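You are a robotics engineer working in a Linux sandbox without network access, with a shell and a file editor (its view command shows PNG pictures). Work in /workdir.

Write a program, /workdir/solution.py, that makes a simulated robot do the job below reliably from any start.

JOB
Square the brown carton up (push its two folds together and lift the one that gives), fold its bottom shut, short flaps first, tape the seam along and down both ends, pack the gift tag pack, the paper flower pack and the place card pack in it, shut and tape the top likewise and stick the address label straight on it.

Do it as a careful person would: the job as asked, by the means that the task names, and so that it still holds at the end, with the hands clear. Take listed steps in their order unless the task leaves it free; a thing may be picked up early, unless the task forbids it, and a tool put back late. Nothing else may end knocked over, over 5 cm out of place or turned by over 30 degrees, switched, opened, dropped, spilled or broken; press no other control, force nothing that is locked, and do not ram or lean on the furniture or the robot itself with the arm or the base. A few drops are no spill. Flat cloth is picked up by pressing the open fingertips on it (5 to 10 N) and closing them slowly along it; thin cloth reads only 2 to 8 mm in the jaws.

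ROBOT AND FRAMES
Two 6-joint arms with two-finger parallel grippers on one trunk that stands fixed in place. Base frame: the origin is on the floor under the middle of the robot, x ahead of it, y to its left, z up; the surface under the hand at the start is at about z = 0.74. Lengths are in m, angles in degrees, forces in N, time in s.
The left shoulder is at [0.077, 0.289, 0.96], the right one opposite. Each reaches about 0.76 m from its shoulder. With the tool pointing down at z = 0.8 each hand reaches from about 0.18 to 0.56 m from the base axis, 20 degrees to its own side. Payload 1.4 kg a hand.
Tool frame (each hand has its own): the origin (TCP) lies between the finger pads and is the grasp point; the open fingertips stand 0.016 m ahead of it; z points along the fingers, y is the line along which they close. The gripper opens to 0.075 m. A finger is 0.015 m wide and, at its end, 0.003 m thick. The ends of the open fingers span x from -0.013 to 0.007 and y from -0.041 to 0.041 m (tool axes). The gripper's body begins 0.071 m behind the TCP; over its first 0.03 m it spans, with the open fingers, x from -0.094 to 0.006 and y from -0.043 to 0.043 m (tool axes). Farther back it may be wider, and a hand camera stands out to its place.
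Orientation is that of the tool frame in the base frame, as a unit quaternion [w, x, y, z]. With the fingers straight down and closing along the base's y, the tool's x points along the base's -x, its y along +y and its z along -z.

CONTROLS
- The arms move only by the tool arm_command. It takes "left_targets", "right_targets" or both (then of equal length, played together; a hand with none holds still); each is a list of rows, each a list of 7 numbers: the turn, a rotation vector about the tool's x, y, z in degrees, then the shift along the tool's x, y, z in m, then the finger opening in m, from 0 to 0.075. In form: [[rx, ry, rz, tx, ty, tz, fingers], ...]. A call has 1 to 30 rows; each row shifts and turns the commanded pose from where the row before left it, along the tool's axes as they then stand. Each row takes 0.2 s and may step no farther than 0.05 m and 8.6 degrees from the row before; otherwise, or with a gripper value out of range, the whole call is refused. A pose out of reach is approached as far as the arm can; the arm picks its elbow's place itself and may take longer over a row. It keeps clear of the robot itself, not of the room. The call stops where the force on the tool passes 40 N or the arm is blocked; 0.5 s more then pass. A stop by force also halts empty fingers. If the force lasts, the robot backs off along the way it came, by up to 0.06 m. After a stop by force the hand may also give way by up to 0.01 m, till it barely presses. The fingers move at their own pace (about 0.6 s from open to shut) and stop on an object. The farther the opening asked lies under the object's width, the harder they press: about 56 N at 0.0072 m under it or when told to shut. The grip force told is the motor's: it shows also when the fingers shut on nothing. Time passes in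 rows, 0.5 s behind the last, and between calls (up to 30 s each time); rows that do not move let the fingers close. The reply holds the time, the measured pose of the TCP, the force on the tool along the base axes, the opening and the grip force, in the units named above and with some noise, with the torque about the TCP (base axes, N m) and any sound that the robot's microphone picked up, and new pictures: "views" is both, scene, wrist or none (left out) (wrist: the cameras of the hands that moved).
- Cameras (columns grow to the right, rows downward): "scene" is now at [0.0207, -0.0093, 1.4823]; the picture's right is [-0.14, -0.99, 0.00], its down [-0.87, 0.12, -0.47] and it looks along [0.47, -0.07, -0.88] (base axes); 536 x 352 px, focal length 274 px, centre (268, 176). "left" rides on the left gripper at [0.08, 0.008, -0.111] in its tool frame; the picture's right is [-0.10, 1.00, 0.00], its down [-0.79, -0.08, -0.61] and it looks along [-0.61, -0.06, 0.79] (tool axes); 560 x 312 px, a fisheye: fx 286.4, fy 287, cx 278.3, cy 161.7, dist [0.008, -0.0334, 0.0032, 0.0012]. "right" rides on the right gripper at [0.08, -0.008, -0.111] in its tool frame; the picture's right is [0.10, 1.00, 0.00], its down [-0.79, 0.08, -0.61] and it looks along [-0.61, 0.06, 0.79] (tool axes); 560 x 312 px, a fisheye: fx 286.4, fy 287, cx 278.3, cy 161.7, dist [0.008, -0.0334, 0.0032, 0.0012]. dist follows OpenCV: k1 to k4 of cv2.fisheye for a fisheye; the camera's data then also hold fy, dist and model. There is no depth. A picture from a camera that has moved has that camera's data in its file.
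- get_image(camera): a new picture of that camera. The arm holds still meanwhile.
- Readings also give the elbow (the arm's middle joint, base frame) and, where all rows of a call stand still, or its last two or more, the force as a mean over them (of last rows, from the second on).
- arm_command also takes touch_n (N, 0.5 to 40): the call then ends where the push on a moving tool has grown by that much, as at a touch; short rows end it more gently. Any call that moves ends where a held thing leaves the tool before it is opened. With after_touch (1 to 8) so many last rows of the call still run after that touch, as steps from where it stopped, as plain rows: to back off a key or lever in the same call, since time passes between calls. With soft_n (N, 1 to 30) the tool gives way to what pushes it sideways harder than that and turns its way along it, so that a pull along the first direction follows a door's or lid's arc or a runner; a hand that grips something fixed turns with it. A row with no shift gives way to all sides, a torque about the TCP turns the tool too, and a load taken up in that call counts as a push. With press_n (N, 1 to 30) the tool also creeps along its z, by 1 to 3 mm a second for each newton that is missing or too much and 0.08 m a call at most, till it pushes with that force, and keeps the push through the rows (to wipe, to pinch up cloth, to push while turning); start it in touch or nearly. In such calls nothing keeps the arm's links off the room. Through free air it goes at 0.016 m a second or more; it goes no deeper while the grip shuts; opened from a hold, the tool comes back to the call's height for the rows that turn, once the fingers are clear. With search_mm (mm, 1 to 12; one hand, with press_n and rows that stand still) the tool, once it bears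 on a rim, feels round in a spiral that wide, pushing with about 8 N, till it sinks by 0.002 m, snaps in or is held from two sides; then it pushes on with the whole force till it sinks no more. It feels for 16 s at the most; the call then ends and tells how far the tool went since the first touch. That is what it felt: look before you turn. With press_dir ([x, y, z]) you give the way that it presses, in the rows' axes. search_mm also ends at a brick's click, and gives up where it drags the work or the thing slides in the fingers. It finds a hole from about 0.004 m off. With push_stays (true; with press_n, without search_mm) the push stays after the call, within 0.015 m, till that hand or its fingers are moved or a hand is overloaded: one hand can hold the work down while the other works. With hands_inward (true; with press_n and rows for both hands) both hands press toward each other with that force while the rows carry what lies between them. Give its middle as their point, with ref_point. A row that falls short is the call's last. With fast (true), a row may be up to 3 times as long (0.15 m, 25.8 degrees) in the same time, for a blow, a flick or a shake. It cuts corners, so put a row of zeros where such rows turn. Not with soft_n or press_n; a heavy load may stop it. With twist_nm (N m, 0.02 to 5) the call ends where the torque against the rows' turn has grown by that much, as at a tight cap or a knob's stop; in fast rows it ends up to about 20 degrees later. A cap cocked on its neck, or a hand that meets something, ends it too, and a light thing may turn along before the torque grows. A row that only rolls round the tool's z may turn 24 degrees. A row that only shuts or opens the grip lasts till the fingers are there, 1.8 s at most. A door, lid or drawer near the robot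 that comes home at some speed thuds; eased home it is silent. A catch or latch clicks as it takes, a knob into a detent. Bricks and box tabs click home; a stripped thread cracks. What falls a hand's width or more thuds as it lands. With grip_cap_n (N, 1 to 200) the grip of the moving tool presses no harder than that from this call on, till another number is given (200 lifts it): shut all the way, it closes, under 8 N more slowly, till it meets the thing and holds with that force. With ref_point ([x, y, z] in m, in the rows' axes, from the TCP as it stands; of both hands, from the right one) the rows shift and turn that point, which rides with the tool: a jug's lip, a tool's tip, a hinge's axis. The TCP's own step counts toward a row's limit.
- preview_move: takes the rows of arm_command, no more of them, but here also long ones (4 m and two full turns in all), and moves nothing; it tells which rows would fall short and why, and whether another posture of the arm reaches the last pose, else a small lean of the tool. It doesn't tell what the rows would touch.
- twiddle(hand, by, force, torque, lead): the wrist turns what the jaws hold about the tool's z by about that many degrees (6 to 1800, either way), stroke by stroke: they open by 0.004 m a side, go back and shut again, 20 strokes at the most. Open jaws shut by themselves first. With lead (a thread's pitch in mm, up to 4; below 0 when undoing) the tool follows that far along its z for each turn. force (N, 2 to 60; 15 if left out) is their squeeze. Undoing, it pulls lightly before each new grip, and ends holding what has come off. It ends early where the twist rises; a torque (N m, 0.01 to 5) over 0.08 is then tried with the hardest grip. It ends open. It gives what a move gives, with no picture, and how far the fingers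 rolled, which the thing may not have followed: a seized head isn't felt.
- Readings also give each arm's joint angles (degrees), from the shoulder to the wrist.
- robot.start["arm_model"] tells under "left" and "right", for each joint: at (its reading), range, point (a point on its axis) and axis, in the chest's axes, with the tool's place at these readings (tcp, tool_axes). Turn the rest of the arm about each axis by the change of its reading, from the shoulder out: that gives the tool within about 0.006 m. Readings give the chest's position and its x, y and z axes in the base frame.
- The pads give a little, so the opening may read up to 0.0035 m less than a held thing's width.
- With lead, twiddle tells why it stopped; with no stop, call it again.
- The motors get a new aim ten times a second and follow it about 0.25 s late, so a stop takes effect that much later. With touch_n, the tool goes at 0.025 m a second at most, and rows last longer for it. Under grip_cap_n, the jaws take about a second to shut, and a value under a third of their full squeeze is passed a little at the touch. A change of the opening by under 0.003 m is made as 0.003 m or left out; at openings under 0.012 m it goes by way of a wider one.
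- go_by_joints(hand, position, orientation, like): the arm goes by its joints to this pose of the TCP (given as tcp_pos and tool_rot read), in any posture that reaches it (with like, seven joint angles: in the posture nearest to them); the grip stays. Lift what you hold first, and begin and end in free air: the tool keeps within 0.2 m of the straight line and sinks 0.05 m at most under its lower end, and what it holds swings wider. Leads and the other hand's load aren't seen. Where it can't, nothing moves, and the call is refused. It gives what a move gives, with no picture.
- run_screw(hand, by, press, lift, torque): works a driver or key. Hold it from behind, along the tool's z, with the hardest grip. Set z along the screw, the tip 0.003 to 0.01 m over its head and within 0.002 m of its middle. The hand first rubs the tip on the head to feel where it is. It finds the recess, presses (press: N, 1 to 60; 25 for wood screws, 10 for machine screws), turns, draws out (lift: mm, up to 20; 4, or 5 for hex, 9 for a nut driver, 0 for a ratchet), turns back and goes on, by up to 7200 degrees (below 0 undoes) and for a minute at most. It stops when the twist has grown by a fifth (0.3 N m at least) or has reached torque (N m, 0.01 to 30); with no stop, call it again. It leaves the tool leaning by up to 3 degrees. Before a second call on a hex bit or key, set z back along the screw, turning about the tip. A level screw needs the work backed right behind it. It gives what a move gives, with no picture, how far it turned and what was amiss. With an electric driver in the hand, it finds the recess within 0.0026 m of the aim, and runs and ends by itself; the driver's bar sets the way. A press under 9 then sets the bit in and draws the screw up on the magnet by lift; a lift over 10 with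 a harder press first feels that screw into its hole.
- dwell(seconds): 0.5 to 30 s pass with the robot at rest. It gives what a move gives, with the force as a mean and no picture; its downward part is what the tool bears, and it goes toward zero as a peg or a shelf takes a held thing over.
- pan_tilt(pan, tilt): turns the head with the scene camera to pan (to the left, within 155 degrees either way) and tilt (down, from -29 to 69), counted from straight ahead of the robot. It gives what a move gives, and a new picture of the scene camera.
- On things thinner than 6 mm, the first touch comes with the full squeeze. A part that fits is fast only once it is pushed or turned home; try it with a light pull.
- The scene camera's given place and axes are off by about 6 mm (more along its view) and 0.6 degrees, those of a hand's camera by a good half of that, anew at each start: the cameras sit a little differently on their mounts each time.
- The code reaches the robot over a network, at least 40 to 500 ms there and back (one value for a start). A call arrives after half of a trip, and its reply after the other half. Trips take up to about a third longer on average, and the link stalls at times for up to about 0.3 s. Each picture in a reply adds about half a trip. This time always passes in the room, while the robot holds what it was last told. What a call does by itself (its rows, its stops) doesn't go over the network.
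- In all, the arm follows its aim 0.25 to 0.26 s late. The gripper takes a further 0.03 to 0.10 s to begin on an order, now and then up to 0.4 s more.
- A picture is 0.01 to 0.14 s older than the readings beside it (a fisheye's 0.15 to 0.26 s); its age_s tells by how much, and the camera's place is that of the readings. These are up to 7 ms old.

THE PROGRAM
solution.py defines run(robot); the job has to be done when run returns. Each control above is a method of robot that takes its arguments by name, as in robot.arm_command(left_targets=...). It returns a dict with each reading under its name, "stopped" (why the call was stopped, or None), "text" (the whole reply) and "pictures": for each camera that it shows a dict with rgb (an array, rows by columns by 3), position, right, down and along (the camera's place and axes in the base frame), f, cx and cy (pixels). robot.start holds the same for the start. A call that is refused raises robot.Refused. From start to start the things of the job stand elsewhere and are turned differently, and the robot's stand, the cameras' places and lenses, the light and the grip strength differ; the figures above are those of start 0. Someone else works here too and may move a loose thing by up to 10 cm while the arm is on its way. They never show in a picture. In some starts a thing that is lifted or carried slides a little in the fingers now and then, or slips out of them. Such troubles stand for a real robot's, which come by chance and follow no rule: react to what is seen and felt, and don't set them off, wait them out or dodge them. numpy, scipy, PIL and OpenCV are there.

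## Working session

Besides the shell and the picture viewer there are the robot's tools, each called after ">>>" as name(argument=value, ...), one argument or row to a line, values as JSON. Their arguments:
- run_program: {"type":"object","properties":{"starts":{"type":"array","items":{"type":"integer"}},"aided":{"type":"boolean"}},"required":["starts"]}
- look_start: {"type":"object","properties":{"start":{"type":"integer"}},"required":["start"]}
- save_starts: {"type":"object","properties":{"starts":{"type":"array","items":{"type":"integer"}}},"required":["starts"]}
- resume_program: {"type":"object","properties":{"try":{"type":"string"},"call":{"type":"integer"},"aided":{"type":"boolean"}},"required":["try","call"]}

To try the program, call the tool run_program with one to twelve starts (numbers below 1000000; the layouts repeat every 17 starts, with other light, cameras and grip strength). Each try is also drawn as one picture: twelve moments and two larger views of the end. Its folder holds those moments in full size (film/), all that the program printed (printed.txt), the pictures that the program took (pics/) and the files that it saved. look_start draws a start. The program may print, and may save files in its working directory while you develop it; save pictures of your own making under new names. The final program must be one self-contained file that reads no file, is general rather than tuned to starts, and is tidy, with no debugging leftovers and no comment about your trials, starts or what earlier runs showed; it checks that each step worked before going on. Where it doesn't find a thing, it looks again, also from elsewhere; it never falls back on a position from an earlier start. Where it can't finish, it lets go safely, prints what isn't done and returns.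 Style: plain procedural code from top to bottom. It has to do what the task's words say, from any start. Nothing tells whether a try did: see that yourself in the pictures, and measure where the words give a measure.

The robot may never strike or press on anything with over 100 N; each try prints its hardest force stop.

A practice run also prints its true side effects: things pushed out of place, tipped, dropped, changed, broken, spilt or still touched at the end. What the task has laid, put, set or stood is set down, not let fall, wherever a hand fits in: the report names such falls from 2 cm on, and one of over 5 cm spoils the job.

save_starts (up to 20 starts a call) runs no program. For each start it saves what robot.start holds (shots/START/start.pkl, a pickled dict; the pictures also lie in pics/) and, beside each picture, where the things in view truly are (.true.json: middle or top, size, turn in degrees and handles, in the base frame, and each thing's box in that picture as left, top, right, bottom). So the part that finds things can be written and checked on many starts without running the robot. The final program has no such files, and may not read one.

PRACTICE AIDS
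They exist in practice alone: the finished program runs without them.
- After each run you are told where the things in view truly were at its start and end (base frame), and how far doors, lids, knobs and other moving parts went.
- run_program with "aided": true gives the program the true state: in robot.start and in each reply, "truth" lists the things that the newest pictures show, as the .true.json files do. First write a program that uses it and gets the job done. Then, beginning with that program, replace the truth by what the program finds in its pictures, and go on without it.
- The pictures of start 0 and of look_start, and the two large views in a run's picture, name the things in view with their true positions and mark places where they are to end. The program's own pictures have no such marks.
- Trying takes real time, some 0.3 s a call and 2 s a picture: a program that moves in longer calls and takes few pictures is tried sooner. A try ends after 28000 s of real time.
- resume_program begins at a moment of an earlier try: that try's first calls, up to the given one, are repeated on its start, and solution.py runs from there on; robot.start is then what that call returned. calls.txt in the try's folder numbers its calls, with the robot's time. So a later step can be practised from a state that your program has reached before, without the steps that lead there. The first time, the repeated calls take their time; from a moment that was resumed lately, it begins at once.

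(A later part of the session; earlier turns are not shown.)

View /workdir/pics/a.png

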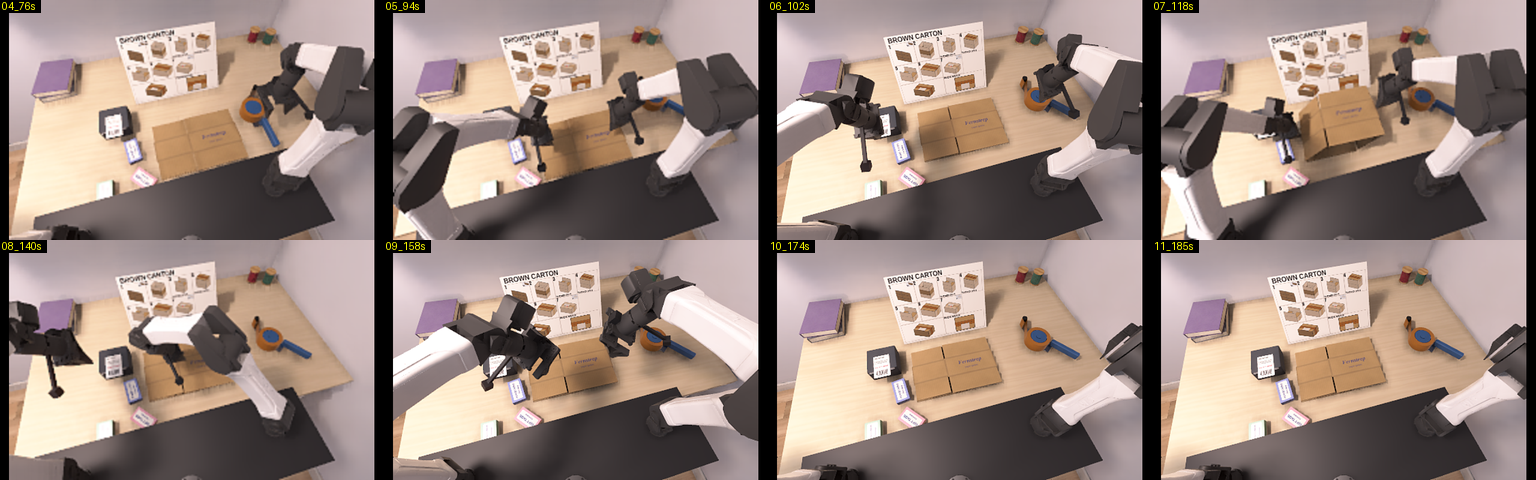

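```bash
cd /workdir && wc -l src/*.py && cat src/a_arm.py src/b_plan.py src/c_move.py
```

```text
  146 src/a_arm.py
   90 src/b_plan.py
  149 src/c_move.py
  227 src/d_see.py
   56 src/e_things.py
  144 src/f_survey.py
  108 src/g_carton.py
  223 src/h_fold.py
  231 src/i_tape.py
  153 src/j_pack.py
   50 src/k_run.py
 1577 total
"""Squares a carton up, tapes its bottom, packs it, tapes its top and labels it."""
import math

import cv2
import numpy as np
from scipy.optimize import least_squares
from scipy.spatial.transform import Rotation

X, Y, Z = np.eye(3)
NOTHING = np.zeros(3)
HANDS = ('left', 'right')
SIDE = {'left': 1.0, 'right': -1.0}
OTHER = {'left': 'right', 'right': 'left'}
TABLE = 0.74

S = {}      # the robot, its last reply, what it was last told and what is known of its errors
WHERE = {}  # name: a thing's x, y and turn, as last seen
ROOM = {}   # name: the boxes (middle, axes, half sizes) that stand for a thing when moves are planned


class Trouble(Exception):
    """A step did not work."""


# ---------------------------------------------------------------- geometry

def vec(*v):
    return np.array(v, float)


def unit(v):
    return np.asarray(v, float) / np.linalg.norm(v)


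def turn(v):
    """The matrix of a rotation vector in degrees."""
    return Rotation.from_rotvec(np.radians(v)).as_matrix()


def rot(axis, deg):
    return turn(np.multiply.outer(deg, axis))


def rotvec(R):
    return np.degrees(Rotation.from_matrix(R).as_rotvec())


def frame(z, x):
    z = unit(z)
    x = unit(x - z * (x @ z))
    return np.column_stack([x, np.cross(z, x), z])


def sin(deg):
    return math.sin(math.radians(deg))


def cos(deg):
    return math.cos(math.radians(deg))


def wrap(deg, period=360):
    return (deg + period / 2) % period - period / 2


def flat(p, z=0.0):
    return vec(p[0], p[1], z)


def block(middle, size, axes=np.eye(3)):
    """The corners of a box as a prism: those of its base, then those of its top."""
    return middle + (np.array([(x, y, z) for z in (-1, 1) for x, y in ((-1, -1), (1, -1), (1, 1), (-1, 1))]) * size / 2) @ axes.T


def disc(middle, radius, height):
    return middle + np.array([(radius * cos(a), radius * sin(a), z) for z in (-height / 2, height / 2) for a in range(0, 360, 20)])


DOWN = frame(-Z, -X)


# ---------------------------------------------------------------- the arms

JOINT_LOW = vec(-140, -80, 22, -86, 6, -116)
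JOINT_HIGH = vec(165, 110, 172, 85, 174, 116)
JOINT_STIFFNESS = vec(320, 350, 280, 12, 12, 12)
WRIST = vec(0.044, 0, 0.1665)
TIP = vec(0, 0, 0.016)
AS_READ = np.zeros(11)


def arm_root(h, errors):
    """An arm's errors are those of its six joints (degrees), and its root's shift (mm) and tilt (degrees)."""
    errors = S['errors'][h] if errors is None else errors
    return errors[:6], vec(0.06, 0.3 * SIDE[h], 0.96) + errors[6:9] / 1000, turn(vec(*errors[9:], 0))


def links(h, q, errors=None):
    """Origin and axes of the upper arm, the forearm, the wrist and the tool, for one set of joint angles or many."""
    zeros, root, tilt = arm_root(h, errors)
    s, q = SIDE[h], (q + zeros).T
    swing = tilt @ rot(Z, -s * q[0])
    shoulder = root + swing @ vec(0.02, 0, 0)
    upper = swing @ rot(Y, q[1])
    elbow = shoulder + upper @ vec(0, 0, 0.264)
    fore = upper @ rot(Y, q[2])
    bent = fore @ rot(Y, q[3])
    wrist = elbow + fore @ vec(-0.06, 0, 0.245) + bent @ vec(0, 0, 0.074)
    R = bent @ rot(X, -s * (q[4] - 90)) @ rot(Z, -s * q[5])
    return (shoulder, upper), (elbow, fore), (wrist, bent), (wrist + R @ WRIST, R)


def fk(h, q, errors=None):
    return links(h, q, errors)[3]


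def ik(h, p, R, errors=None):
    zeros, root, tilt = arm_root(h, errors)
    s, w, R = SIDE[h], (p - R @ WRIST - root) @ tilt, tilt.T @ R
    swing = math.atan2(w[1], w[0])
    c, n = math.cos(swing), math.sin(swing)
    x, _, z = R.T @ np.array([[c, -n, 0], [n, c, 0], [0, 0, 1]])
    pitch = (math.atan2(z[0], z[2]) + 1) % (2 * math.pi) - 1
    side = math.asin(max(-1, min(1, -z[1])))
    cp, sp, cs, ss = math.cos(pitch), math.sin(pitch), math.cos(side), math.sin(side)
    roll = math.atan2(x @ (sp * ss, cs, cp * ss), x @ (cp, 0, -sp))
    u, v = math.hypot(w[0], w[1]) - 0.02 - 0.074 * sp, w[2] - 0.074 * cp
    a, b, d = 0.264, math.hypot(0.245, 0.06), math.hypot(u, v)
    bend = math.acos(max(-1, min(1, (d * d - a * a - b * b) / (2 * a * b))))
    q2 = math.atan2(u, v) - math.atan2(b * math.sin(bend), a + b * math.cos(bend))
    q3 = bend + math.atan2(0.06, 0.245) - max(0.0, d - a - b) * 10
    return np.degrees([-s * swing, q2, q3, pitch - q2 - q3, math.pi / 2 - s * side, -s * roll]) - zeros


def leeway(q):
    """By how many degrees the joints stay inside their ranges."""
    return min((q - JOINT_LOW).min(), (JOINT_HIGH - q).min())


def joint_torques(h, q, loads):
    """What the joints must give for the hand to exert these forces at these points."""
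    (shoulder, upper), (elbow, fore), (wrist, bent), (_, R) = links(h, q)
    s, across = SIDE[h], upper[:, 1]
    axes = np.array([-s * Z, across, across, across, -s * bent[:, 0], -s * R[:, 2]])
    points = np.array([vec(0.06, 0.3 * s, 0), shoulder, elbow, wrist - 0.074 * bent[:, 2], wrist, wrist])
    return sum(((axes * np.cross(at - points, f)).sum(1) for f, at in loads), np.zeros(6))


# ---------------------------------------------------------------- keeping clear

ARM_BALLS = (np.array([(0, 0, z, 0.045) for z in np.linspace(0, 0.264, 6)]),
             np.array([(-0.06, 0, z, 0.036) for z in np.linspace(0, 0.245, 7)] + [(-0.02, 0, 0, 0.072), (-0.06, 0, 0.245, 0.048)]),
             np.array([(-0.04, 0, 0, 0.035), (-0.085, 0, 0, 0.035)]))
FINGER_BALLS = np.array([(-0.001, 0.002, 0.01, 0.007), (-0.008, 0.004, -0.005, 0.012), (-0.014, 0.005, -0.025, 0.018),
                         (-0.012, 0.008, -0.05, 0.018), (-0.045, 0.008, -0.045, 0.018), (-0.08, 0.008, -0.06, 0.016)])
HAND_BALLS = np.array([(x, y, -0.081, 0.019) for x in (-0.08, -0.045, -0.01) for y in (-0.028, 0, 0.028)]
                      + [(-0.045, 0, z, 0.03) for z in (-0.115, -0.14, -0.17)]
                      + [(0.03, 0, -0.122, 0.008), (0.055, 0, -0.122, 0.008), (0.088, 0, -0.121, 0.027)])
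ROBOT_PLATE = (vec(-0.1, 0, 0.85), np.eye(3), vec(0.25, 0.41, 0.05))
ROBOT_MAST = (vec(-0.05, 0, 1.2), np.eye(3), vec(0.08, 0.08, 0.35))


def balls(h, q, opening=None, load=True):
    """Middles and radii of the balls that stand for an arm and what it holds; the upper arm's come first."""
    finger = FINGER_BALLS + (0, (S['grip'][h] if opening is None else opening) / 2, 0, 0)
    groups = ARM_BALLS + (np.vstack([HAND_BALLS, finger, finger * (1, -1, 1, 1), S['load'][h][:None if load else 0]]),)
    middles = [o[..., None, :] + g[:, :3] @ np.swapaxes(A, -1, -2) for (o, A), g in zip(links(h, q), groups)]
    return np.concatenate(middles, -2), np.concatenate([g[:, 3] for g in groups])


def outside(points, box):
    middle, axes, half = box
    e = np.abs((points - middle) @ axes) - half
    return np.linalg.norm(np.maximum(e, 0), axis=-1) + np.minimum(e.max(-1), 0)


def room_gap(h, q, opening=None, but=()):
    """How far the arm stays from itself, the table and all things but those named."""
    middles, radii = balls(h, q, opening)
    own = np.linalg.norm(middles[..., 17:, None, :] - middles[..., None, :4, :], axis=-1).min(-1) - radii[17:] - 0.05
    middles, radii = middles[..., 3:, :], radii[3:]
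    d = middles[..., 2] - TABLE
    for box in [b for name in ROOM if name not in but for b in ROOM[name]] + [ROBOT_PLATE, ROBOT_MAST]:
        d = np.minimum(d, outside(middles, box))
    return np.minimum((d - radii).min(-1), own.min(-1))


def arm_gap(q):
    """How far the two arms stay from each other."""
    (a, ra), (b, rb) = (balls(h, q[h]) for h in HANDS)
    a, b = a[..., 6:, None, :], b[..., None, 6:, :]
    return (np.linalg.norm(a - b, axis=-1) - ra[6:, None] - rb[6:]).min((-1, -2))


def joint_rows(h, way):
    """Joint angles along a way, as far apart as one row may go."""
    p, R = fk(h, way)
    steps = np.maximum(np.linalg.norm(np.diff(p, axis=0), axis=1) / 0.046,
                       np.linalg.norm(rotvec(np.swapaxes(R[:-1], 1, 2) @ R[1:]), axis=1) / 7.9)
    along = np.concatenate([[0], np.cumsum(steps + 1e-9)])
    at = np.linspace(0, along[-1], math.ceil(along[-1]) + 1)
    return np.column_stack([np.interp(at, along, joint) for joint in way.T])


def lack(gaps, wanted):
    """By how much each point of a way lacks the wanted room; near its ends it needs no more than there."""
    grown = np.linspace(0, 0.2, gaps.shape[-1])
    return np.maximum(0, np.minimum(wanted, np.minimum(gaps[..., :1] + grown, gaps[..., -1:] + grown[::-1])) - gaps)


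def free_way(h, q0, q1, other=None, but=()):
    """A short way between two sets of joint angles that keeps clear of the room and of the other arm, or None."""
    t = np.linspace(0, 1, 28)
    waves = np.sin(np.outer(t, (1, 2, 3)) * math.pi)

    def judge(bends):
        ways = q0 + np.outer(t, q1 - q0) + waves @ bends
        ways = np.clip(ways, np.minimum(JOINT_LOW, np.minimum(q0, q1)), np.maximum(JOINT_HIGH, np.maximum(q0, q1)))
        every = ways.reshape(-1, 6)
        short = lack(room_gap(h, every, but=but).reshape(len(ways), -1), 0.035)
        if other is not None:
            short = np.maximum(short, lack(arm_gap({h: every, OTHER[h]: other}).reshape(len(ways), -1), 0.05))
        length = np.linalg.norm(np.diff(ways, axis=1) * (1.5, 1.5, 1.2, 1, 1, 0.8), axis=2).sum(1)
        cost = length + 1500 * short.sum(1) + 6000 * short.max(1)
        rank = np.argsort(cost)
        return cost[rank[0]], short[rank[0]].max(), ways[rank[0]], bends[rank[:8]]
    best = judge(np.zeros((1, 3, 6)))
    rng = np.random.default_rng(0)
    for width in (1.0, 1.5, 2.2):
        if best[1] > 0.012:
            middle, spread = np.zeros((3, 6)), np.outer((1, 0.5, 0.3), (12, 14, 18, 18, 14, 14)) * width
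            for _ in range(9):
                found = judge(middle + spread * rng.normal(size=(50, 3, 6)))
                middle, spread = found[3].mean(0), 0.45 * spread + 0.55 * found[3].std(0)
                best = min(best, found, key=lambda f: f[0])
    return joint_rows(h, best[2]) if best[1] <= 0.024 else None


# ---------------------------------------------------------------- moving

def call(control, **arguments):
    S['reply'] = {**S['reply'], **getattr(S['robot'], control)(**arguments)}
    return S['reply']


def joints(h, reply=None):
    reply = reply or S['reply']
    w, x, y, z = reply[h + '_tool_rot']
    return ik(h, vec(*reply[h + '_tcp_pos']), Rotation.from_quat([x, y, z, w]).as_matrix(), AS_READ)


def pose(h):
    """Where the tool is."""
    return fk(h, joints(h))


def gap(h):
    return S['reply'][h + '_finger_gap']


def heard(reply):
    return [w.strip() for line in reply['text'].split('\n') if line.startswith('heard:') for w in line[6:].split(',')]


def play(ways, grips=None, hold=0, **options):
    """Sends joint angles as rows, the same number for each hand."""
    rows = {}
    for h, way in ways.items():
        S['grip'][h] = (grips or {}).get(h, S['grip'][h])
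        p, R = fk(h, np.vstack([S['told'][h], way, *[way[-1:]] * hold]), AS_READ)
        back = np.swapaxes(R[:-1], 1, 2)
        rows[h] = np.column_stack([rotvec(back @ R[1:]), np.einsum('nij,nj->ni', back, np.diff(p, axis=0)),
                                   np.full(len(back), S['grip'][h])])
    count = len(rows[h])
    for first in range(0, count, 30):
        reply = call('arm_command', **{h + '_targets': rows[h][first:first + 30].tolist() for h in ways}, **options)
        S['sounds'] += heard(reply)
        if reply['stopped'] or 'out of reach' in reply['text']:
            for h in ways:
                S['told'][h] = joints(h)
                S['aim'][h] = (*pose(h), [])
            raise Trouble(reply['stopped'] or 'a move is out of reach')
    for h, way in ways.items():
        S['told'][h] = way[-1]


def within_reach(h, p, R, pivot, low=JOINT_LOW, high=JOINT_HIGH):
    """Joint angles inside their ranges for a pose; where need be, the tool leans about the pivot."""
    def wrong(q):
        P, Q = fk(h, q)
        return np.r_[(P + Q @ pivot - p - R @ pivot) * 3000, rotvec(R.T @ Q)]
    q = ik(h, p, R)
    if np.all((low <= q) & (q <= high)):
        return q
    return least_squares(wrong, np.clip(q, low + 0.1, high - 0.1), bounds=(low, high), xtol=1e-5, ftol=1e-5).x


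def order_for(h, p, R, loads):
    """The joint angles to ask for, so that the tool stands at p and R and exerts the loads (force, point in its own axes)."""
    def bend(q):
        P, Q = fk(h, q)
        return np.degrees(joint_torques(h, q, [(f, P + Q @ at) for f, at in loads]) / JOINT_STIFFNESS)
    first = bend(np.clip(ik(h, p, R), JOINT_LOW, JOINT_HIGH))
    q = within_reach(h, p, R, loads[0][1] if loads else NOTHING, JOINT_LOW - np.minimum(first, 0), JOINT_HIGH - np.maximum(first, 0))
    return np.clip(q + bend(q), JOINT_LOW - 1, JOINT_HIGH + 1)


def tip(p, R, force=NOTHING):
    """The goal that has the fingertips at p, pushing with that force."""
    return p - R @ TIP, R, [(force, TIP)]


def go(step=0.03, grip=None, hold=0, **ways):
    """Moves the hands in straight lines through their lists of (p, R, loads)."""
    orders = {h: [] for h in ways}
    for k in range(max(len(way) for way in ways.values())):
        ends = {h: (S['aim'][h], way[min(k, len(way) - 1)]) for h, way in ways.items()}
        count = max(1, math.ceil(max(np.linalg.norm(b[0] - a[0]) for a, b in ends.values()) / step - 1e-6))
        while True:
            part = {}
            for h, (a, b) in ends.items():
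                v = rotvec(a[1].T @ b[1])
                part[h] = [order_for(h, a[0] + (b[0] - a[0]) * t, a[1] @ turn(v * t),
                                     [(f * (1 - t), at) for f, at in a[2]] + [(f * t, at) for f, at in b[2]])
                           for t in np.arange(1, count + 1) / count]
            poses = [fk(h, [(orders[h] or [S['told'][h]])[-1]] + part[h]) for h in ways]
            worst = max(max(np.linalg.norm(np.diff(p, axis=0), axis=1).max() / 0.048,
                            np.linalg.norm(rotvec(np.swapaxes(R[:-1], 1, 2) @ R[1:]), axis=1).max() / min(8.3, 420 * step)) for p, R in poses)
            if worst <= 1:
                break
            if count > 80:
                raise Trouble('a move is out of reach')
            count = max(count + 1, math.ceil(count * worst))
        for h in ways:
            orders[h] += part[h]
            S['aim'][h] = ends[h][1]
    play({h: np.array(orders[h]) for h in ways}, None if grip is None else dict.fromkeys(ways, grip), hold)


def fingers(h, opening, hold=2, squeeze=200):
    play({h: S['told'][h][None]}, {h: opening}, hold, grip_cap_n=squeeze)


def travel(grip=None, but=(), **goals):
    """Takes the hands through free air to their (p, R, loads), together where they can."""
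    now, end = dict(S['told']), {h: order_for(h, *goal) for h, goal in goals.items()}
    plans = []
    if len(goals) == 2:
        ways = {h: free_way(h, now[h], end[h], but=but) for h in HANDS}
        if all(way is not None for way in ways.values()):
            count = max(len(way) for way in ways.values())
            ways = {h: way[np.minimum(np.arange(count), len(way) - 1)] for h, way in ways.items()}
            if lack(arm_gap(ways), 0.05).max() < 0.012:
                plans = [ways]
    for order in (list(goals), list(goals)[::-1]):
        if not plans:
            stands = dict(now)
            for h in order:
                plans.append({h: free_way(h, now[h], end[h], stands[OTHER[h]], but)})
                stands[h] = end[h]
            if any(way is None for ways in plans for way in ways.values()):
                plans = []
    if not plans:
        raise Trouble('no free way for the hand')
    for ways in plans:
        play({h: way[1:] for h, way in ways.items()}, None if grip is None else dict.fromkeys(ways, grip))
        S['aim'].update({h: goals[h] for h in ways})


def both(goal, stages, **options):
    """Moves both hands through the goals that goal(h, *stage) gives."""
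    go(**{h: [goal(h, *stage) for stage in stages] for h in HANDS}, **options)


def fingertips(h):
    p, R = pose(h)
    return p + R @ TIP


def begin(robot):
    S.update(robot=robot, reply=robot.start, sounds=[], errors=dict.fromkeys(HANDS, AS_READ), load={h: np.zeros((0, 4)) for h in HANDS})
    S.update(colours={}, mount={camera: np.zeros(6) for camera in ('scene',) + HANDS})
    S['told'] = {h: joints(h) for h in HANDS}
    S['aim'] = {h: (*pose(h), []) for h in HANDS}
    S['grip'] = {h: min(gap(h), 0.075) for h in HANDS}
```

```bash
cd /workdir && cat src/d_see.py src/e_things.py src/f_survey.py
```

```text
# ---------------------------------------------------------------- seeing

def project(pic, points):
    """The pixels of points of the base frame."""
    c = (points - pic['at']) @ pic['axes']
    if pic.get('model') != 'fisheye':
        return (pic['cx'], pic['cy']) + pic['f'] * c[..., :2] / np.maximum(c[..., 2:], 1e-3)
    r = np.linalg.norm(c[..., :2], axis=-1, keepdims=True) + 1e-12
    angle = np.minimum(np.arctan2(r, c[..., 2:]), 1.45)
    bent = angle * np.polyval([*pic['dist'][::-1], 1], angle ** 2)
    return (pic['cx'], pic['cy']) + (pic['f'], pic['fy']) * c[..., :2] * bent / r


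def rays(pic, pixels):
    """The directions in the base frame that these pixels look in."""
    c = (np.asarray(pixels, float) - (pic['cx'], pic['cy'])) / (pic['f'], pic.get('fy', pic['f']))
    if pic.get('model') == 'fisheye':
        angle = r = np.linalg.norm(c, axis=-1, keepdims=True) + 1e-12
        for _ in range(8):
            angle = r / np.polyval([*pic['dist'][::-1], 1], np.minimum(angle, 1.45) ** 2)
        c = c / r * np.tan(np.minimum(angle, 1.45))
    return np.concatenate([c, np.ones_like(c[..., :1])], -1) @ pic['axes'].T


def on_plane(pic, pixels, z):
    d = rays(pic, pixels)
    return pic['at'] + d * (z - pic['at'][2]) / np.minimum(d[..., 2:], -1e-3)


def sample(image, pixels):
    """The image at these pixels; 0 outside it."""
    pixels = np.asarray(pixels, np.float32)
    grid = pixels.reshape(-1, pixels.shape[-2], 2)
    return cv2.remap(image, grid, None, cv2.INTER_LINEAR, borderMode=cv2.BORDER_CONSTANT).reshape(pixels.shape[:-1] + image.shape[2:])


def camera_pose(pic, errors, mount):
    """Where a camera truly is, given the errors of its arm and of its mount (degrees, mm)."""
    at, axes = vec(*pic['position']), frame(pic['along'], vec(*pic['right']))
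    at, axes = at + axes @ mount[3:] / 1000, axes @ turn(mount[:3])
    if pic['camera'] in HANDS:
        h = pic['camera']
        (p0, R0), (p1, R1) = fk(h, pic['joints'][h], AS_READ), fk(h, pic['joints'][h], errors[h])
        at, axes = p1 + R1 @ R0.T @ (at - p0), R1 @ R0.T @ axes
    return {'at': at, 'axes': axes}


def hand_parts(h, q, opening):
    p, R = fk(h, q)
    finger = np.vstack([block(vec(-0.0445, 0.015, -0.071), vec(0.101, 0.03, 0))[:4], block(vec(-0.0015, 0.0015, 0.016), vec(0.015, 0.003, 0))[:4]])
    finger += Y * opening / 2
    return [(None, p + c @ R.T) for c in (finger, finger * (1, -1, 1), block(vec(-0.045, 0, -0.075), vec(0.1, 0.1, 0.02)))]


def card_colour(pic, colours):
    """How a camera shows the flat carton; before that is found, how it shows the warmest part of the table's middle."""
    known = 'flat carton' in WHERE
    middle, half = (flat(WHERE['flat carton']), 0.07) if known else (vec(0.42, -0.2, 0), 0.2)
    pixels = project(pic, middle + np.stack(np.meshgrid(*[np.linspace(-half, half, 30)] * 2, [TABLE]), -1).reshape(-1, 3))
    seen = sample(colours, pixels)[sample(pic['free'], pixels) > 0.99]
    if len(seen) < 20:
        raise Trouble('a camera does not show the carton')
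    return np.median(seen[seen[:, 0] >= np.percentile(seen[:, 0], 20 if known else 70)], 0)


def develop(camera, reply):
    """A reply's picture with its camera's true pose, its colours as against the carton's, and where the robot hides the room."""
    pic = dict(reply['pictures'][camera], camera=camera, joints={h: joints(h, reply) for h in HANDS}, maps={})
    pic.update(camera_pose(pic, S['errors'], S['mount'][camera]))
    r, g, b = np.moveaxis(np.log(pic['rgb'].astype(np.float32) + 8), -1, 0)
    colours = np.dstack([r - b, g - (r + b) / 2 - 0.13 * (r - b), (r + g + b) / 3])
    if camera in HANDS:
        hidden = paint(pic, hand_parts(camera, pic['joints'][camera], reply[camera + '_finger_gap']))
    else:
        hidden = paint(pic, [(None, block(vec(0.1, 0, 0.89), vec(0.1, 0.82, 0.02)))])
    hidden = cv2.dilate(hidden, np.ones((9, 9)))
    for h in set(HANDS) - {camera}:
        middles, radii = balls(h, pic['joints'][h], load=False)
        depths = (middles - pic['at']) @ pic['axes'][:, 2]
        for pixel, radius, depth in zip(project(pic, middles), radii, depths):
            if depth > 0.06 and np.abs(pixel - (pic['cx'], pic['cy'])).max() < 330:
                cv2.circle(hidden, pixel.astype(int).tolist(), int(pic['f'] * radius / depth), 1, -1)
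    pic['free'] = (hidden == 0).astype(np.float32)
    if camera not in S['colours']:
        S['colours'][camera] = card_colour(pic, colours)
    pic['warm'], pic['green'], pic['light'] = np.moveaxis(colours - S['colours'][camera], -1, 0)
    return pic


def look(camera):
    return develop(camera, call('get_image', camera=camera))


def colour_map(pic, colour):
    """Per pixel: 1 where it has that colour, -1 where it has not, 0 where that cannot be told."""
    if colour not in pic['maps']:
        warm, green, light = pic['warm'], pic['green'], pic['light']
        tests = {'brown': lambda: [(warm + 0.13) / 0.11, (green + 0.1) / 0.04],
                 'pink': lambda: [(-green - 0.065) / 0.04, (warm + 0.56) / 0.08],
                 'green': lambda: [(green - 0.05) / 0.025, (warm + 0.8) / 0.1, (-0.05 - warm) / 0.1, (246.0 - pic['rgb'][..., 0]) / 5],
                 'blue': lambda: [(-1.26 * warm - 2 * green - 0.86) / 0.12, (warm + 1.4) / 0.1],
                 'navy': lambda: [(-warm - 0.85) / 0.2],
                 'orange': lambda: [(warm - 0.2) / 0.2],
                 'black': lambda: [(-light - 0.2) / 0.2, (-warm - 0.36) / 0.08],
                 'white': lambda: [(light + 0.05) / 0.3, (-warm - 0.39) / 0.08]}[colour]()
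        known = pic['free'] if colour in ('black', 'white') else pic['free'] * np.clip((light + 1.8) / 0.4, 0, 1)
        if colour in ('pink', 'green'):
            known = known * (pic['rgb'][..., 1] < 250)
        pic['maps'][colour] = (np.clip(np.min(tests, 0), -1, 1) * known).astype(np.float32)
    return pic['maps'][colour]


def rim_edges(pic, corners):
    """Those edges of a prism that form its outline in a picture, as pairs of corner numbers."""
    n = len(corners) // 2
    i, j = np.arange(n), (np.arange(n) + 1) % n
    a, b, c = np.array([np.r_[i, 0, n], np.r_[j, 1, n + 1], np.r_[i + n, 2, n + 2]])
    normals = np.cross(corners[b] - corners[a], corners[c] - corners[a])
    faces = ((pic['at'] - corners[a]) * normals).sum(1) * ((corners[a] - corners.mean(0)) * normals).sum(1) > 0
    edges = np.column_stack([np.r_[i, i + n, j], np.r_[j, j + n, j + n]])
    return edges[np.r_[faces[:n] != faces[n], faces[:n] != faces[n + 1], faces[:n] != faces[j]]]


def paint(pic, parts):
    """An image that holds, for each pixel, the number of the last of the parts (colour, corners) to cover it, from 1 on."""
    image = np.zeros(pic['rgb'].shape[:2], np.uint8)
    t = np.linspace(0, 1, 5)[:, None, None]
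    for number, (_, corners) in enumerate(parts, 1):
        ends = corners[rim_edges(pic, corners)]
        pixels = np.clip(project(pic, ends[:, 0] * t + ends[:, 1] * (1 - t)).reshape(-1, 2), -2000, 2000)
        if len(pixels):
            cv2.fillConvexPoly(image, cv2.convexHull(np.round(pixels * 8).astype(np.int32)), number, shift=3)
    return image


def outline(pic, parts, reach):
    """Points on the parts' outlines (as weights of their corners), the outward normals, and where the picture has the edge."""
    image = paint(pic, parts).astype(np.float32)
    corners = np.vstack([c for _, c in parts])
    kinds = np.array([None] + [colour for colour, _ in parts])
    offsets = np.arange(-reach - 3, reach + 4)
    found, first, count = [], 0, 0
    for colour, own in parts:
        for a, b in rim_edges(pic, own) + first if colour else ():
            n = min(40, int(np.linalg.norm(np.diff(project(pic, corners[[a, b]]), axis=0)) / 4))
            if n == 0:
                continue
            weights = np.zeros((n, len(corners)))
            weights[:, b] = (np.arange(n) + 0.5) / n
            weights[:, a] = 1 - weights[:, b]
            points = weights @ corners
            pixels = project(pic, points)
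            along = project(pic, points + 0.01 * (corners[b] - corners[a])) - pixels
            normals = along[:, ::-1] * (1, -1) / (np.linalg.norm(along, axis=1, keepdims=True) + 1e-9)
            normals *= np.sign(((pixels - project(pic, points + 0.01 * (own.mean(0) - points))) * normals).sum(1))[:, None]
            inner, outer = (kinds[np.round(sample(image, np.round(pixels + k * normals))).astype(int)] for k in (-1.0, 2.5))
            profile = sample(colour_map(pic, colour), pixels[:, None] + offsets[:, None] * normals[:, None])
            shown = (inner == colour) & (outer != colour) & (np.abs(profile[:, [reach, reach + 6]]).min(1) > 0.05)
            sums = np.cumsum(profile, 1)
            steps = (2 * sums[:, 3:-3] - sums[:, :-6] - sums[:, 6:]) / 3
            best = np.argmax(steps - 0.5 * (offsets[3:-3] / reach) ** 2, 1)
            rows = np.arange(n)
            window = profile[rows[:, None], best[:, None] + np.arange(1, 7)]
            high, low = window[:, :2].max(1), window[:, 4:].min(1)
            shift = offsets[best] + 0.5 + np.clip((window - low[:, None]) / np.maximum(high - low, 0.5)[:, None], 0, 1).sum(1)
            good = (inner == colour) & (outer != colour) & (steps[rows, best] > 1.1)
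            count += (shown | good).sum()
            found.append((weights[good], normals[good], (pixels + shift[:, None] * normals)[good]))
        first += len(own)
    return [np.vstack(f) for f in zip(*found or [(np.zeros((0, len(corners))), np.zeros((0, 2)), np.zeros((0, 2)))])] + [count]


def misses(pic, parts, edges):
    weights, normals, pixels = edges[:3]
    return ((project(pic, weights @ np.vstack([c for _, c in parts])) - pixels) * normals).sum(1)


def fit(pics, model, guess, spread, reaches=(12, 8, 5, 3, 3)):
    """Lays a model's outline on the pictures. Returns its numbers, the share of the outline that fits, and their uncertainty."""
    guess, spread = np.asarray(guess, float), np.asarray(spread, float)
    x = guess.copy()
    for reach in reaches:
        edges = [outline(pic, model(x), reach) for pic in pics]

        def residuals(numbers):
            parts = model(numbers)
            return np.concatenate([misses(pic, parts, e) for pic, e in zip(pics, edges)])
        r = residuals(x)
        J = np.column_stack([residuals(x + d) - r for d in np.diag(spread) * 0.01]) * 100
        step = np.zeros(len(x))
        for _ in range(6):
            w = 0.25 / (1 + ((r + J @ step) / (reach / 4)) ** 2) ** 2 / (reach / 3) ** 2
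            H = J.T @ (J * w[:, None]) + np.eye(len(x))
            step = -np.linalg.solve(H, J.T @ (w * r) + (x - guess) / spread)
        x = x + step * spread
    share = (np.abs(r + J @ step) < 1.2).sum() / max(20, sum(e[3] for e in edges))
    return x, share, np.sqrt(np.diag(np.linalg.inv(H))) * spread


def search(pic, model, guess, reach, turns):
    """Shifts and turns a model (x, y, turn, ...) to where a picture's colours match it best. Returns its numbers and the match, up to 1."""
    cell, best = 0.003, (guess, -1.0)
    corners = np.vstack([c for _, c in model(guess)])
    half = int(np.linalg.norm(corners[:, :2] - guess[:2], axis=1).max() / cell + np.ptp(corners[:, 2]) / cell) + 6
    n = int(reach / cell) + 1
    steps = np.arange(-half - n, half + n + 1) * cell
    pixels = project(pic, np.stack(np.meshgrid(guess[0] + steps, guess[1] + steps, corners[:, 2].mean(), indexing='ij'), -1)[:, :, 0])
    colours = {colour for colour, _ in model(guess)} - {None}
    maps = {colour: sample(colour_map(pic, colour), pixels) for colour in colours}
    for more in turns:
        numbers = np.r_[guess[:2], guess[2] + more, guess[3:]]
        parts = model(numbers)
        image = np.round(sample(paint(pic, parts), np.round(pixels[n:-n, n:-n]))).astype(int)
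        kinds = np.array(['room'] + [colour for colour, _ in parts])[image]
        match = 0
        for colour in colours:
            inside = (kinds == colour).astype(np.float32)
            ring = cv2.dilate(inside, np.ones((9, 9))) * (kinds == 'room')
            pattern = (inside / (inside.sum() + 1) - 0.5 * ring / (ring.sum() + 1)).astype(np.float32)
            whole, sure = (cv2.matchTemplate(m, pattern, cv2.TM_CCORR) for m in (maps[colour], np.maximum(maps[colour], 0)))
            match = match + np.minimum((whole + 0.5) / 2, 1.5 * sure) / len(colours)
        if match.max() > best[1]:
            numbers[:2] += (np.array(np.unravel_index(match.argmax(), match.shape)) - n) * cell
            best = (numbers, match.max())
    return best


# ---------------------------------------------------------------- the things

PACKS = {'gift tag pack': ('pink', vec(0.092, 0.056, 0.024)),
         'paper flower pack': ('green', vec(0.08, 0.056, 0.034)),
         'place card pack': ('blue', vec(0.096, 0.054, 0.03))}
GUN_HEIGHT = 0.769
SHAPES = {name: [(colour, block(Z * (TABLE + size[2] / 2), size)), (None, block(Z * (TABLE + size[2]), size * (0.84, 0.76, 0.01)))]
          for name, (colour, size) in PACKS.items()}
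SHAPES['feeder'] = [('black', block(vec(0, 0, 0.777), vec(0.118, 0.12, 0.074))), ('white', block(vec(-0.033, 0, 0.815), vec(0.1, 0.064, 0.0005)))]
SHAPES['gun'] = [('navy', block(vec(-0.235, 0.033, GUN_HEIGHT), vec(0.12, 0.024, 0.032))),
                 ('orange', disc(vec(-0.108, 0.0575, GUN_HEIGHT), 0.055, 0.05)),
                 (None, disc(vec(-0.108, 0.0575, GUN_HEIGHT + 0.025), 0.034, 0.002)), (None, disc(Z * GUN_HEIGHT, 0.0125, 0.05))]
SHAPES['flat carton'] = [('brown', block(vec(0, y, z), vec(*size), rot(X, slope))) for y, z, size, slope in (
    (0.075, 0.742, (0.243, 0.214, 0.003), 0), (0.075, 0.742, (0.091, 0.222, 0.004), 0), (0.11, 0.7475, (0.237, 0.146, 0.003), -2),
    (0.11, 0.7475, (0.091, 0.152, 0.004), -2), (-0.11, 0.7465, (0.237, 0.146, 0.003), 0), (-0.075, 0.7505, (0.243, 0.214, 0.003), 0),
    (-0.075, 0.7495, (0.091, 0.222, 0.006), 0))]
AWAY = {h: (vec(0.15, SIDE[h] * 0.54, 1.0), rot(Z, SIDE[h] * 70) @ DOWN, []) for h in HANDS}


def placed(parts, v):
    return [(colour, corners @ rot(Z, v[2]).T + flat(v)) for colour, corners in parts]


def model_of(name):
    return lambda v: placed(SHAPES[name], v)


def note(name, v, parts=None):
    """Keeps where a thing is, and the room that it takes."""
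    WHERE[name] = np.array(v, float)
    W = rot(Z, v[2])
    ROOM[name] = [(flat(v) + W @ (c.min(0) + c.max(0)) / 2, W, np.ptp(c, axis=0) / 2) for _, c in parts or SHAPES[name]]


def locate(name, pics, guess, reach, turns):
    """Finds a thing near a guess and notes it. Tells whether it was there."""
    model = model_of(name)
    v, match = search(pics[0], model, vec(*guess), reach, turns)
    if np.linalg.norm(v[:2] - guess[:2]) > 0.04:
        v, match = search(pics[0], model, v, 0.03, (-12, -6, 0, 6, 12))
    v, share, _ = fit(pics, model, v, (0.01, 0.01, 6), (5, 4, 3, 3))
    S['seen'] = (name, round(float(match), 2), round(share, 2))
    if match < 0.2 or share < 0.15:
        return False
    note(name, v)
    return True


def survey(pic):
    """Finds the things on the table. Returns the names of those that it misses."""
    for name, middle, most in (('flat carton', (0.42, -0.2), 90), ('gun', (0.55, -0.45), 180), ('feeder', (0.5, 0.05), 180),
                               *((name, (0.38, 0.05), 90) for name in PACKS)):
        locate(name, [pic], (*middle, 0), 0.35, np.arange(-most, most, 7.5 if name == 'flat carton' else 15))
    return [name for name in SHAPES if name not in WHERE]


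# ---------------------------------------------------------------- getting to know the room and the robot's errors

CAMERA = vec(0.08, 0, -0.111)


def viewpoints(h, target, near, far, lean=55):
    """Sets of joint angles, clear of everything, from which the hand's camera has the target in view."""
    azimuth, tilt, distance, roll = np.random.default_rng(0).uniform((0, 0, near, 0), (360, lean, far, 360), (4000, 4)).T
    sights = rot(Z, azimuth) @ rot(Y, tilt) @ rot(Z, roll) @ DOWN
    tools = sights @ rot(Y, 22)
    q = [ik(h, p, R) for p, R in zip(target - sights[:, :, 2] * distance[:, None] - tools @ CAMERA, tools)]
    q = np.array([angles for angles in q if leeway(angles) > 6]).reshape(-1, 6)
    if len(q) == 0:
        return q
    return q[(room_gap(h, q) > 0.05) & (arm_gap({h: q, OTHER[h]: joints(OTHER[h])}) > 0.07)]


def carton_edges(pic):
    """Points on the flat carton's outline, in its own frame, with the normals and pixels of their edges in the picture."""
    def model(v):
        return placed([(colour, (c - Z * TABLE) @ turn(vec(*v[4:], 0)).T + Z * (TABLE + v[3])) for colour, c in SHAPES['flat carton']], v)
    v, _ = search(pic, model, np.r_[WHERE['flat carton'], 0, 0, 0], 0.07, (-12, -8, -4, 0, 4, 8, 12))
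    v, share, _ = fit([pic], model, v, (0.01, 0.01, 3, 0.012, 3, 3), (12, 8, 5, 3, 3))
    weights, normals, pixels, _ = outline(pic, model(v), 3)
    good = np.abs(misses(pic, model(v), (weights, normals, pixels))) < (1.5 if share > 0.35 else 0)
    return weights[good] @ np.vstack([c for _, c in SHAPES['flat carton']]), normals[good], pixels[good]


def solve_errors(pics):
    """The errors of the arms and of the cameras' mounts that make all pictures of the flat carton agree.

    Where the hands begin, their readings are taken to be right within a few millimetres."""
    edges = [carton_edges(pic) for pic in pics]
    first = {h: joints(h, S['robot'].start) for h in HANDS}
    usual = np.r_[[0, 0.8, 0, 0, 0, 0, 0, 0, 0, 0, -0.8] * 2, np.zeros(18), WHERE['flat carton']]
    spread = np.r_[[0.5, 0.6, 0.6, 2.5, 1.3, 3.5, 14, 7, 6, 0.35, 0.6] * 2, [0.25, 0.25, 0.15, 2.2, 2.2, 2.2] * 2,
                   0.45, 0.45, 0.2, 2.5, 2.5, 4, 0.03, 0.03, 3]

    def unpack(x):
        x = usual + x * spread
        return dict(zip(HANDS, x[:22].reshape(2, 11))), dict(zip(HANDS + ('scene',), x[22:40].reshape(3, 6))), x[40:]

    def residuals(x):
        errors, mount, v = unpack(x)
        return np.concatenate([(fk(h, first[h], errors[h])[0] - fk(h, first[h], AS_READ)[0]) / (0.0025, 0.0035, 0.003) for h in HANDS]
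                              + [((project({**pic, **camera_pose(pic, errors, mount[pic['camera']])}, points @ rot(Z, v[2]).T + flat(v))
                                   - pixels) * normals).sum(1) for pic, (points, normals, pixels) in zip(pics, edges)])
    x = np.zeros(len(spread))
    for scale in (30, 10, 3, 2, 2):
        r = residuals(x)
        J = np.column_stack([residuals(x + d) - r for d in np.eye(len(x)) * 0.01]) * 100
        w = np.r_[np.ones(6), 0.015 / (1 + (r[6:] / scale) ** 2)]
        x -= np.linalg.solve(J.T @ (J * w[:, None]) + np.eye(len(x)), J.T @ (w * r) + x)
    used = [pic['camera'] for pic, e in zip(pics, edges) if len(e[0]) > 40]
    S['seen'] = ('calibration', used.count('left'), used.count('right'), round(float(np.median(np.abs(r))), 2))
    if min(used.count(h) for h in HANDS) < 3 or 'scene' not in used or np.median(np.abs(r)) > 1.3:
        return False
    S['errors'], S['mount'], v = unpack(x)
    note('flat carton', v)
    return True


def varied(q, start, count):
    """Some of these postures, as unlike each other as can be, in an order that makes short ways."""
    weights, chosen, order = (1.5, 1.5, 1, 1, 1, 0.6), [q[0]], [start]
    while len(chosen) < min(count, len(q)):
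        chosen.append(q[np.linalg.norm((q[:, None] - np.array(chosen)) * weights, axis=2).min(1).argmax()])
    while chosen:
        order.append(chosen.pop(int(np.argmin([np.linalg.norm(order[-1] - angles) for angles in chosen]))))
    return order[1:]


def look_from(h, q):
    travel(grip=0.075, **{h: (*fk(h, q), [])})
    fingers(h, 0.075, hold=0)
    return look(h)


def survey_all():
    """Looks the table over, from several head poses if need be."""
    WHERE.clear()
    for pan, tilt in ((-15, 60), (5, 66), (-35, 56), (-15, 48)):
        reply = call('pan_tilt', pan=pan, tilt=tilt)
        if not S['colours'].pop('scene', np.zeros(0)).size:
            locate('flat carton', [develop('scene', reply)], (0.42, -0.2, 0), 0.35, np.arange(-90, 90, 7.5))
            S['colours'].pop('scene')
        missing = survey(develop('scene', reply))
        if not missing:
            break
    else:
        raise Trouble('not found: ' + ', '.join(missing))
    if pan != -15 or tilt != 60:
        call('pan_tilt', pan=-15, tilt=60)
    S['table edge'] = min(WHERE['flat carton'][0] - 0.12, *(WHERE[name][0] - 0.035 for name in PACKS))
    far, edge = max(0.58, WHERE['flat carton'][0] + 0.21), WHERE['feeder'][1] - 0.08
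    ROOM['beyond'] = [(vec(far + 0.14, edge - 0.3, 0.835), rot(Y, 23), vec(0.09, 0.3, 0.19)),
                      (vec(WHERE['feeder'][0] + 0.35, 0.3, TABLE), np.eye(3), vec(0.2, 0.3, 0.09)),
                      (vec(0.4, min(-0.77, WHERE['gun'][1] - 0.3) - 0.1, 1), np.eye(3), vec(1, 0.1, 1))]


def get_ready():
    """Finds the things, then learns from pictures of the flat carton how far the arms and cameras are off."""
    ROOM['beyond'] = [(vec(0.45, 0, TABLE), np.eye(3), vec(0.3, 0.7, 0.08)), (vec(0.4, -0.87, 1), np.eye(3), vec(1, 0.1, 1))]
    travel(**AWAY)
    for attempt in range(3):
        survey_all()
        before, pics = WHERE['flat carton'], []
        for h in HANDS:
            views = viewpoints(h, flat(before, TABLE), 0.3, 0.42)
            pics += [look_from(h, q) for q in varied(views, joints(h), 6 + 2 * attempt)]
            travel(**{h: AWAY[h]})
        pics.append(look('scene'))
        if locate('flat carton', pics[-1:], before, 0.12, (-8, 0, 8)) and np.all(np.abs(WHERE['flat carton'] - before) < (0.004, 0.004, 1.5)):
            if solve_errors(pics):
                survey(develop('scene', S['reply']))
                S['aim'] = {h: (*fk(h, S['told'][h]), []) for h in HANDS}
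                return
    raise Trouble('the pictures of the carton do not agree')


def find_again(name, hands=HANDS):
    """Takes the hands out of the way and looks for a thing all over the table."""
    travel(**{h: AWAY[h] for h in hands})
    for pan, tilt in ((-15, 60), (-40, 56), (10, 64)):
        found = locate(name, [develop('scene', call('pan_tilt', pan=pan, tilt=tilt))], WHERE[name], 0.35, np.arange(-180, 180, 15))
        if found:
            break
    if pan != -15:
        call('pan_tilt', pan=-15, tilt=60)
    if not found:
        raise Trouble('the %s is not found' % name)


def reach_over(h, name, hover):
    """Brings a hand over a thing and finds that with the hand's camera. Tells whether it is still about where it was."""
    before = WHERE[name]
    travel(grip=0.075, **{h: hover})
    fingers(h, 0.075, hold=0)
    if locate(name, [look(h)], before, 0.11, (-24, -12, 0, 12, 24)):
        return np.all(np.abs(WHERE[name] - before) < (0.025, 0.025, 20))
    find_again(name, [h])
    return False
```

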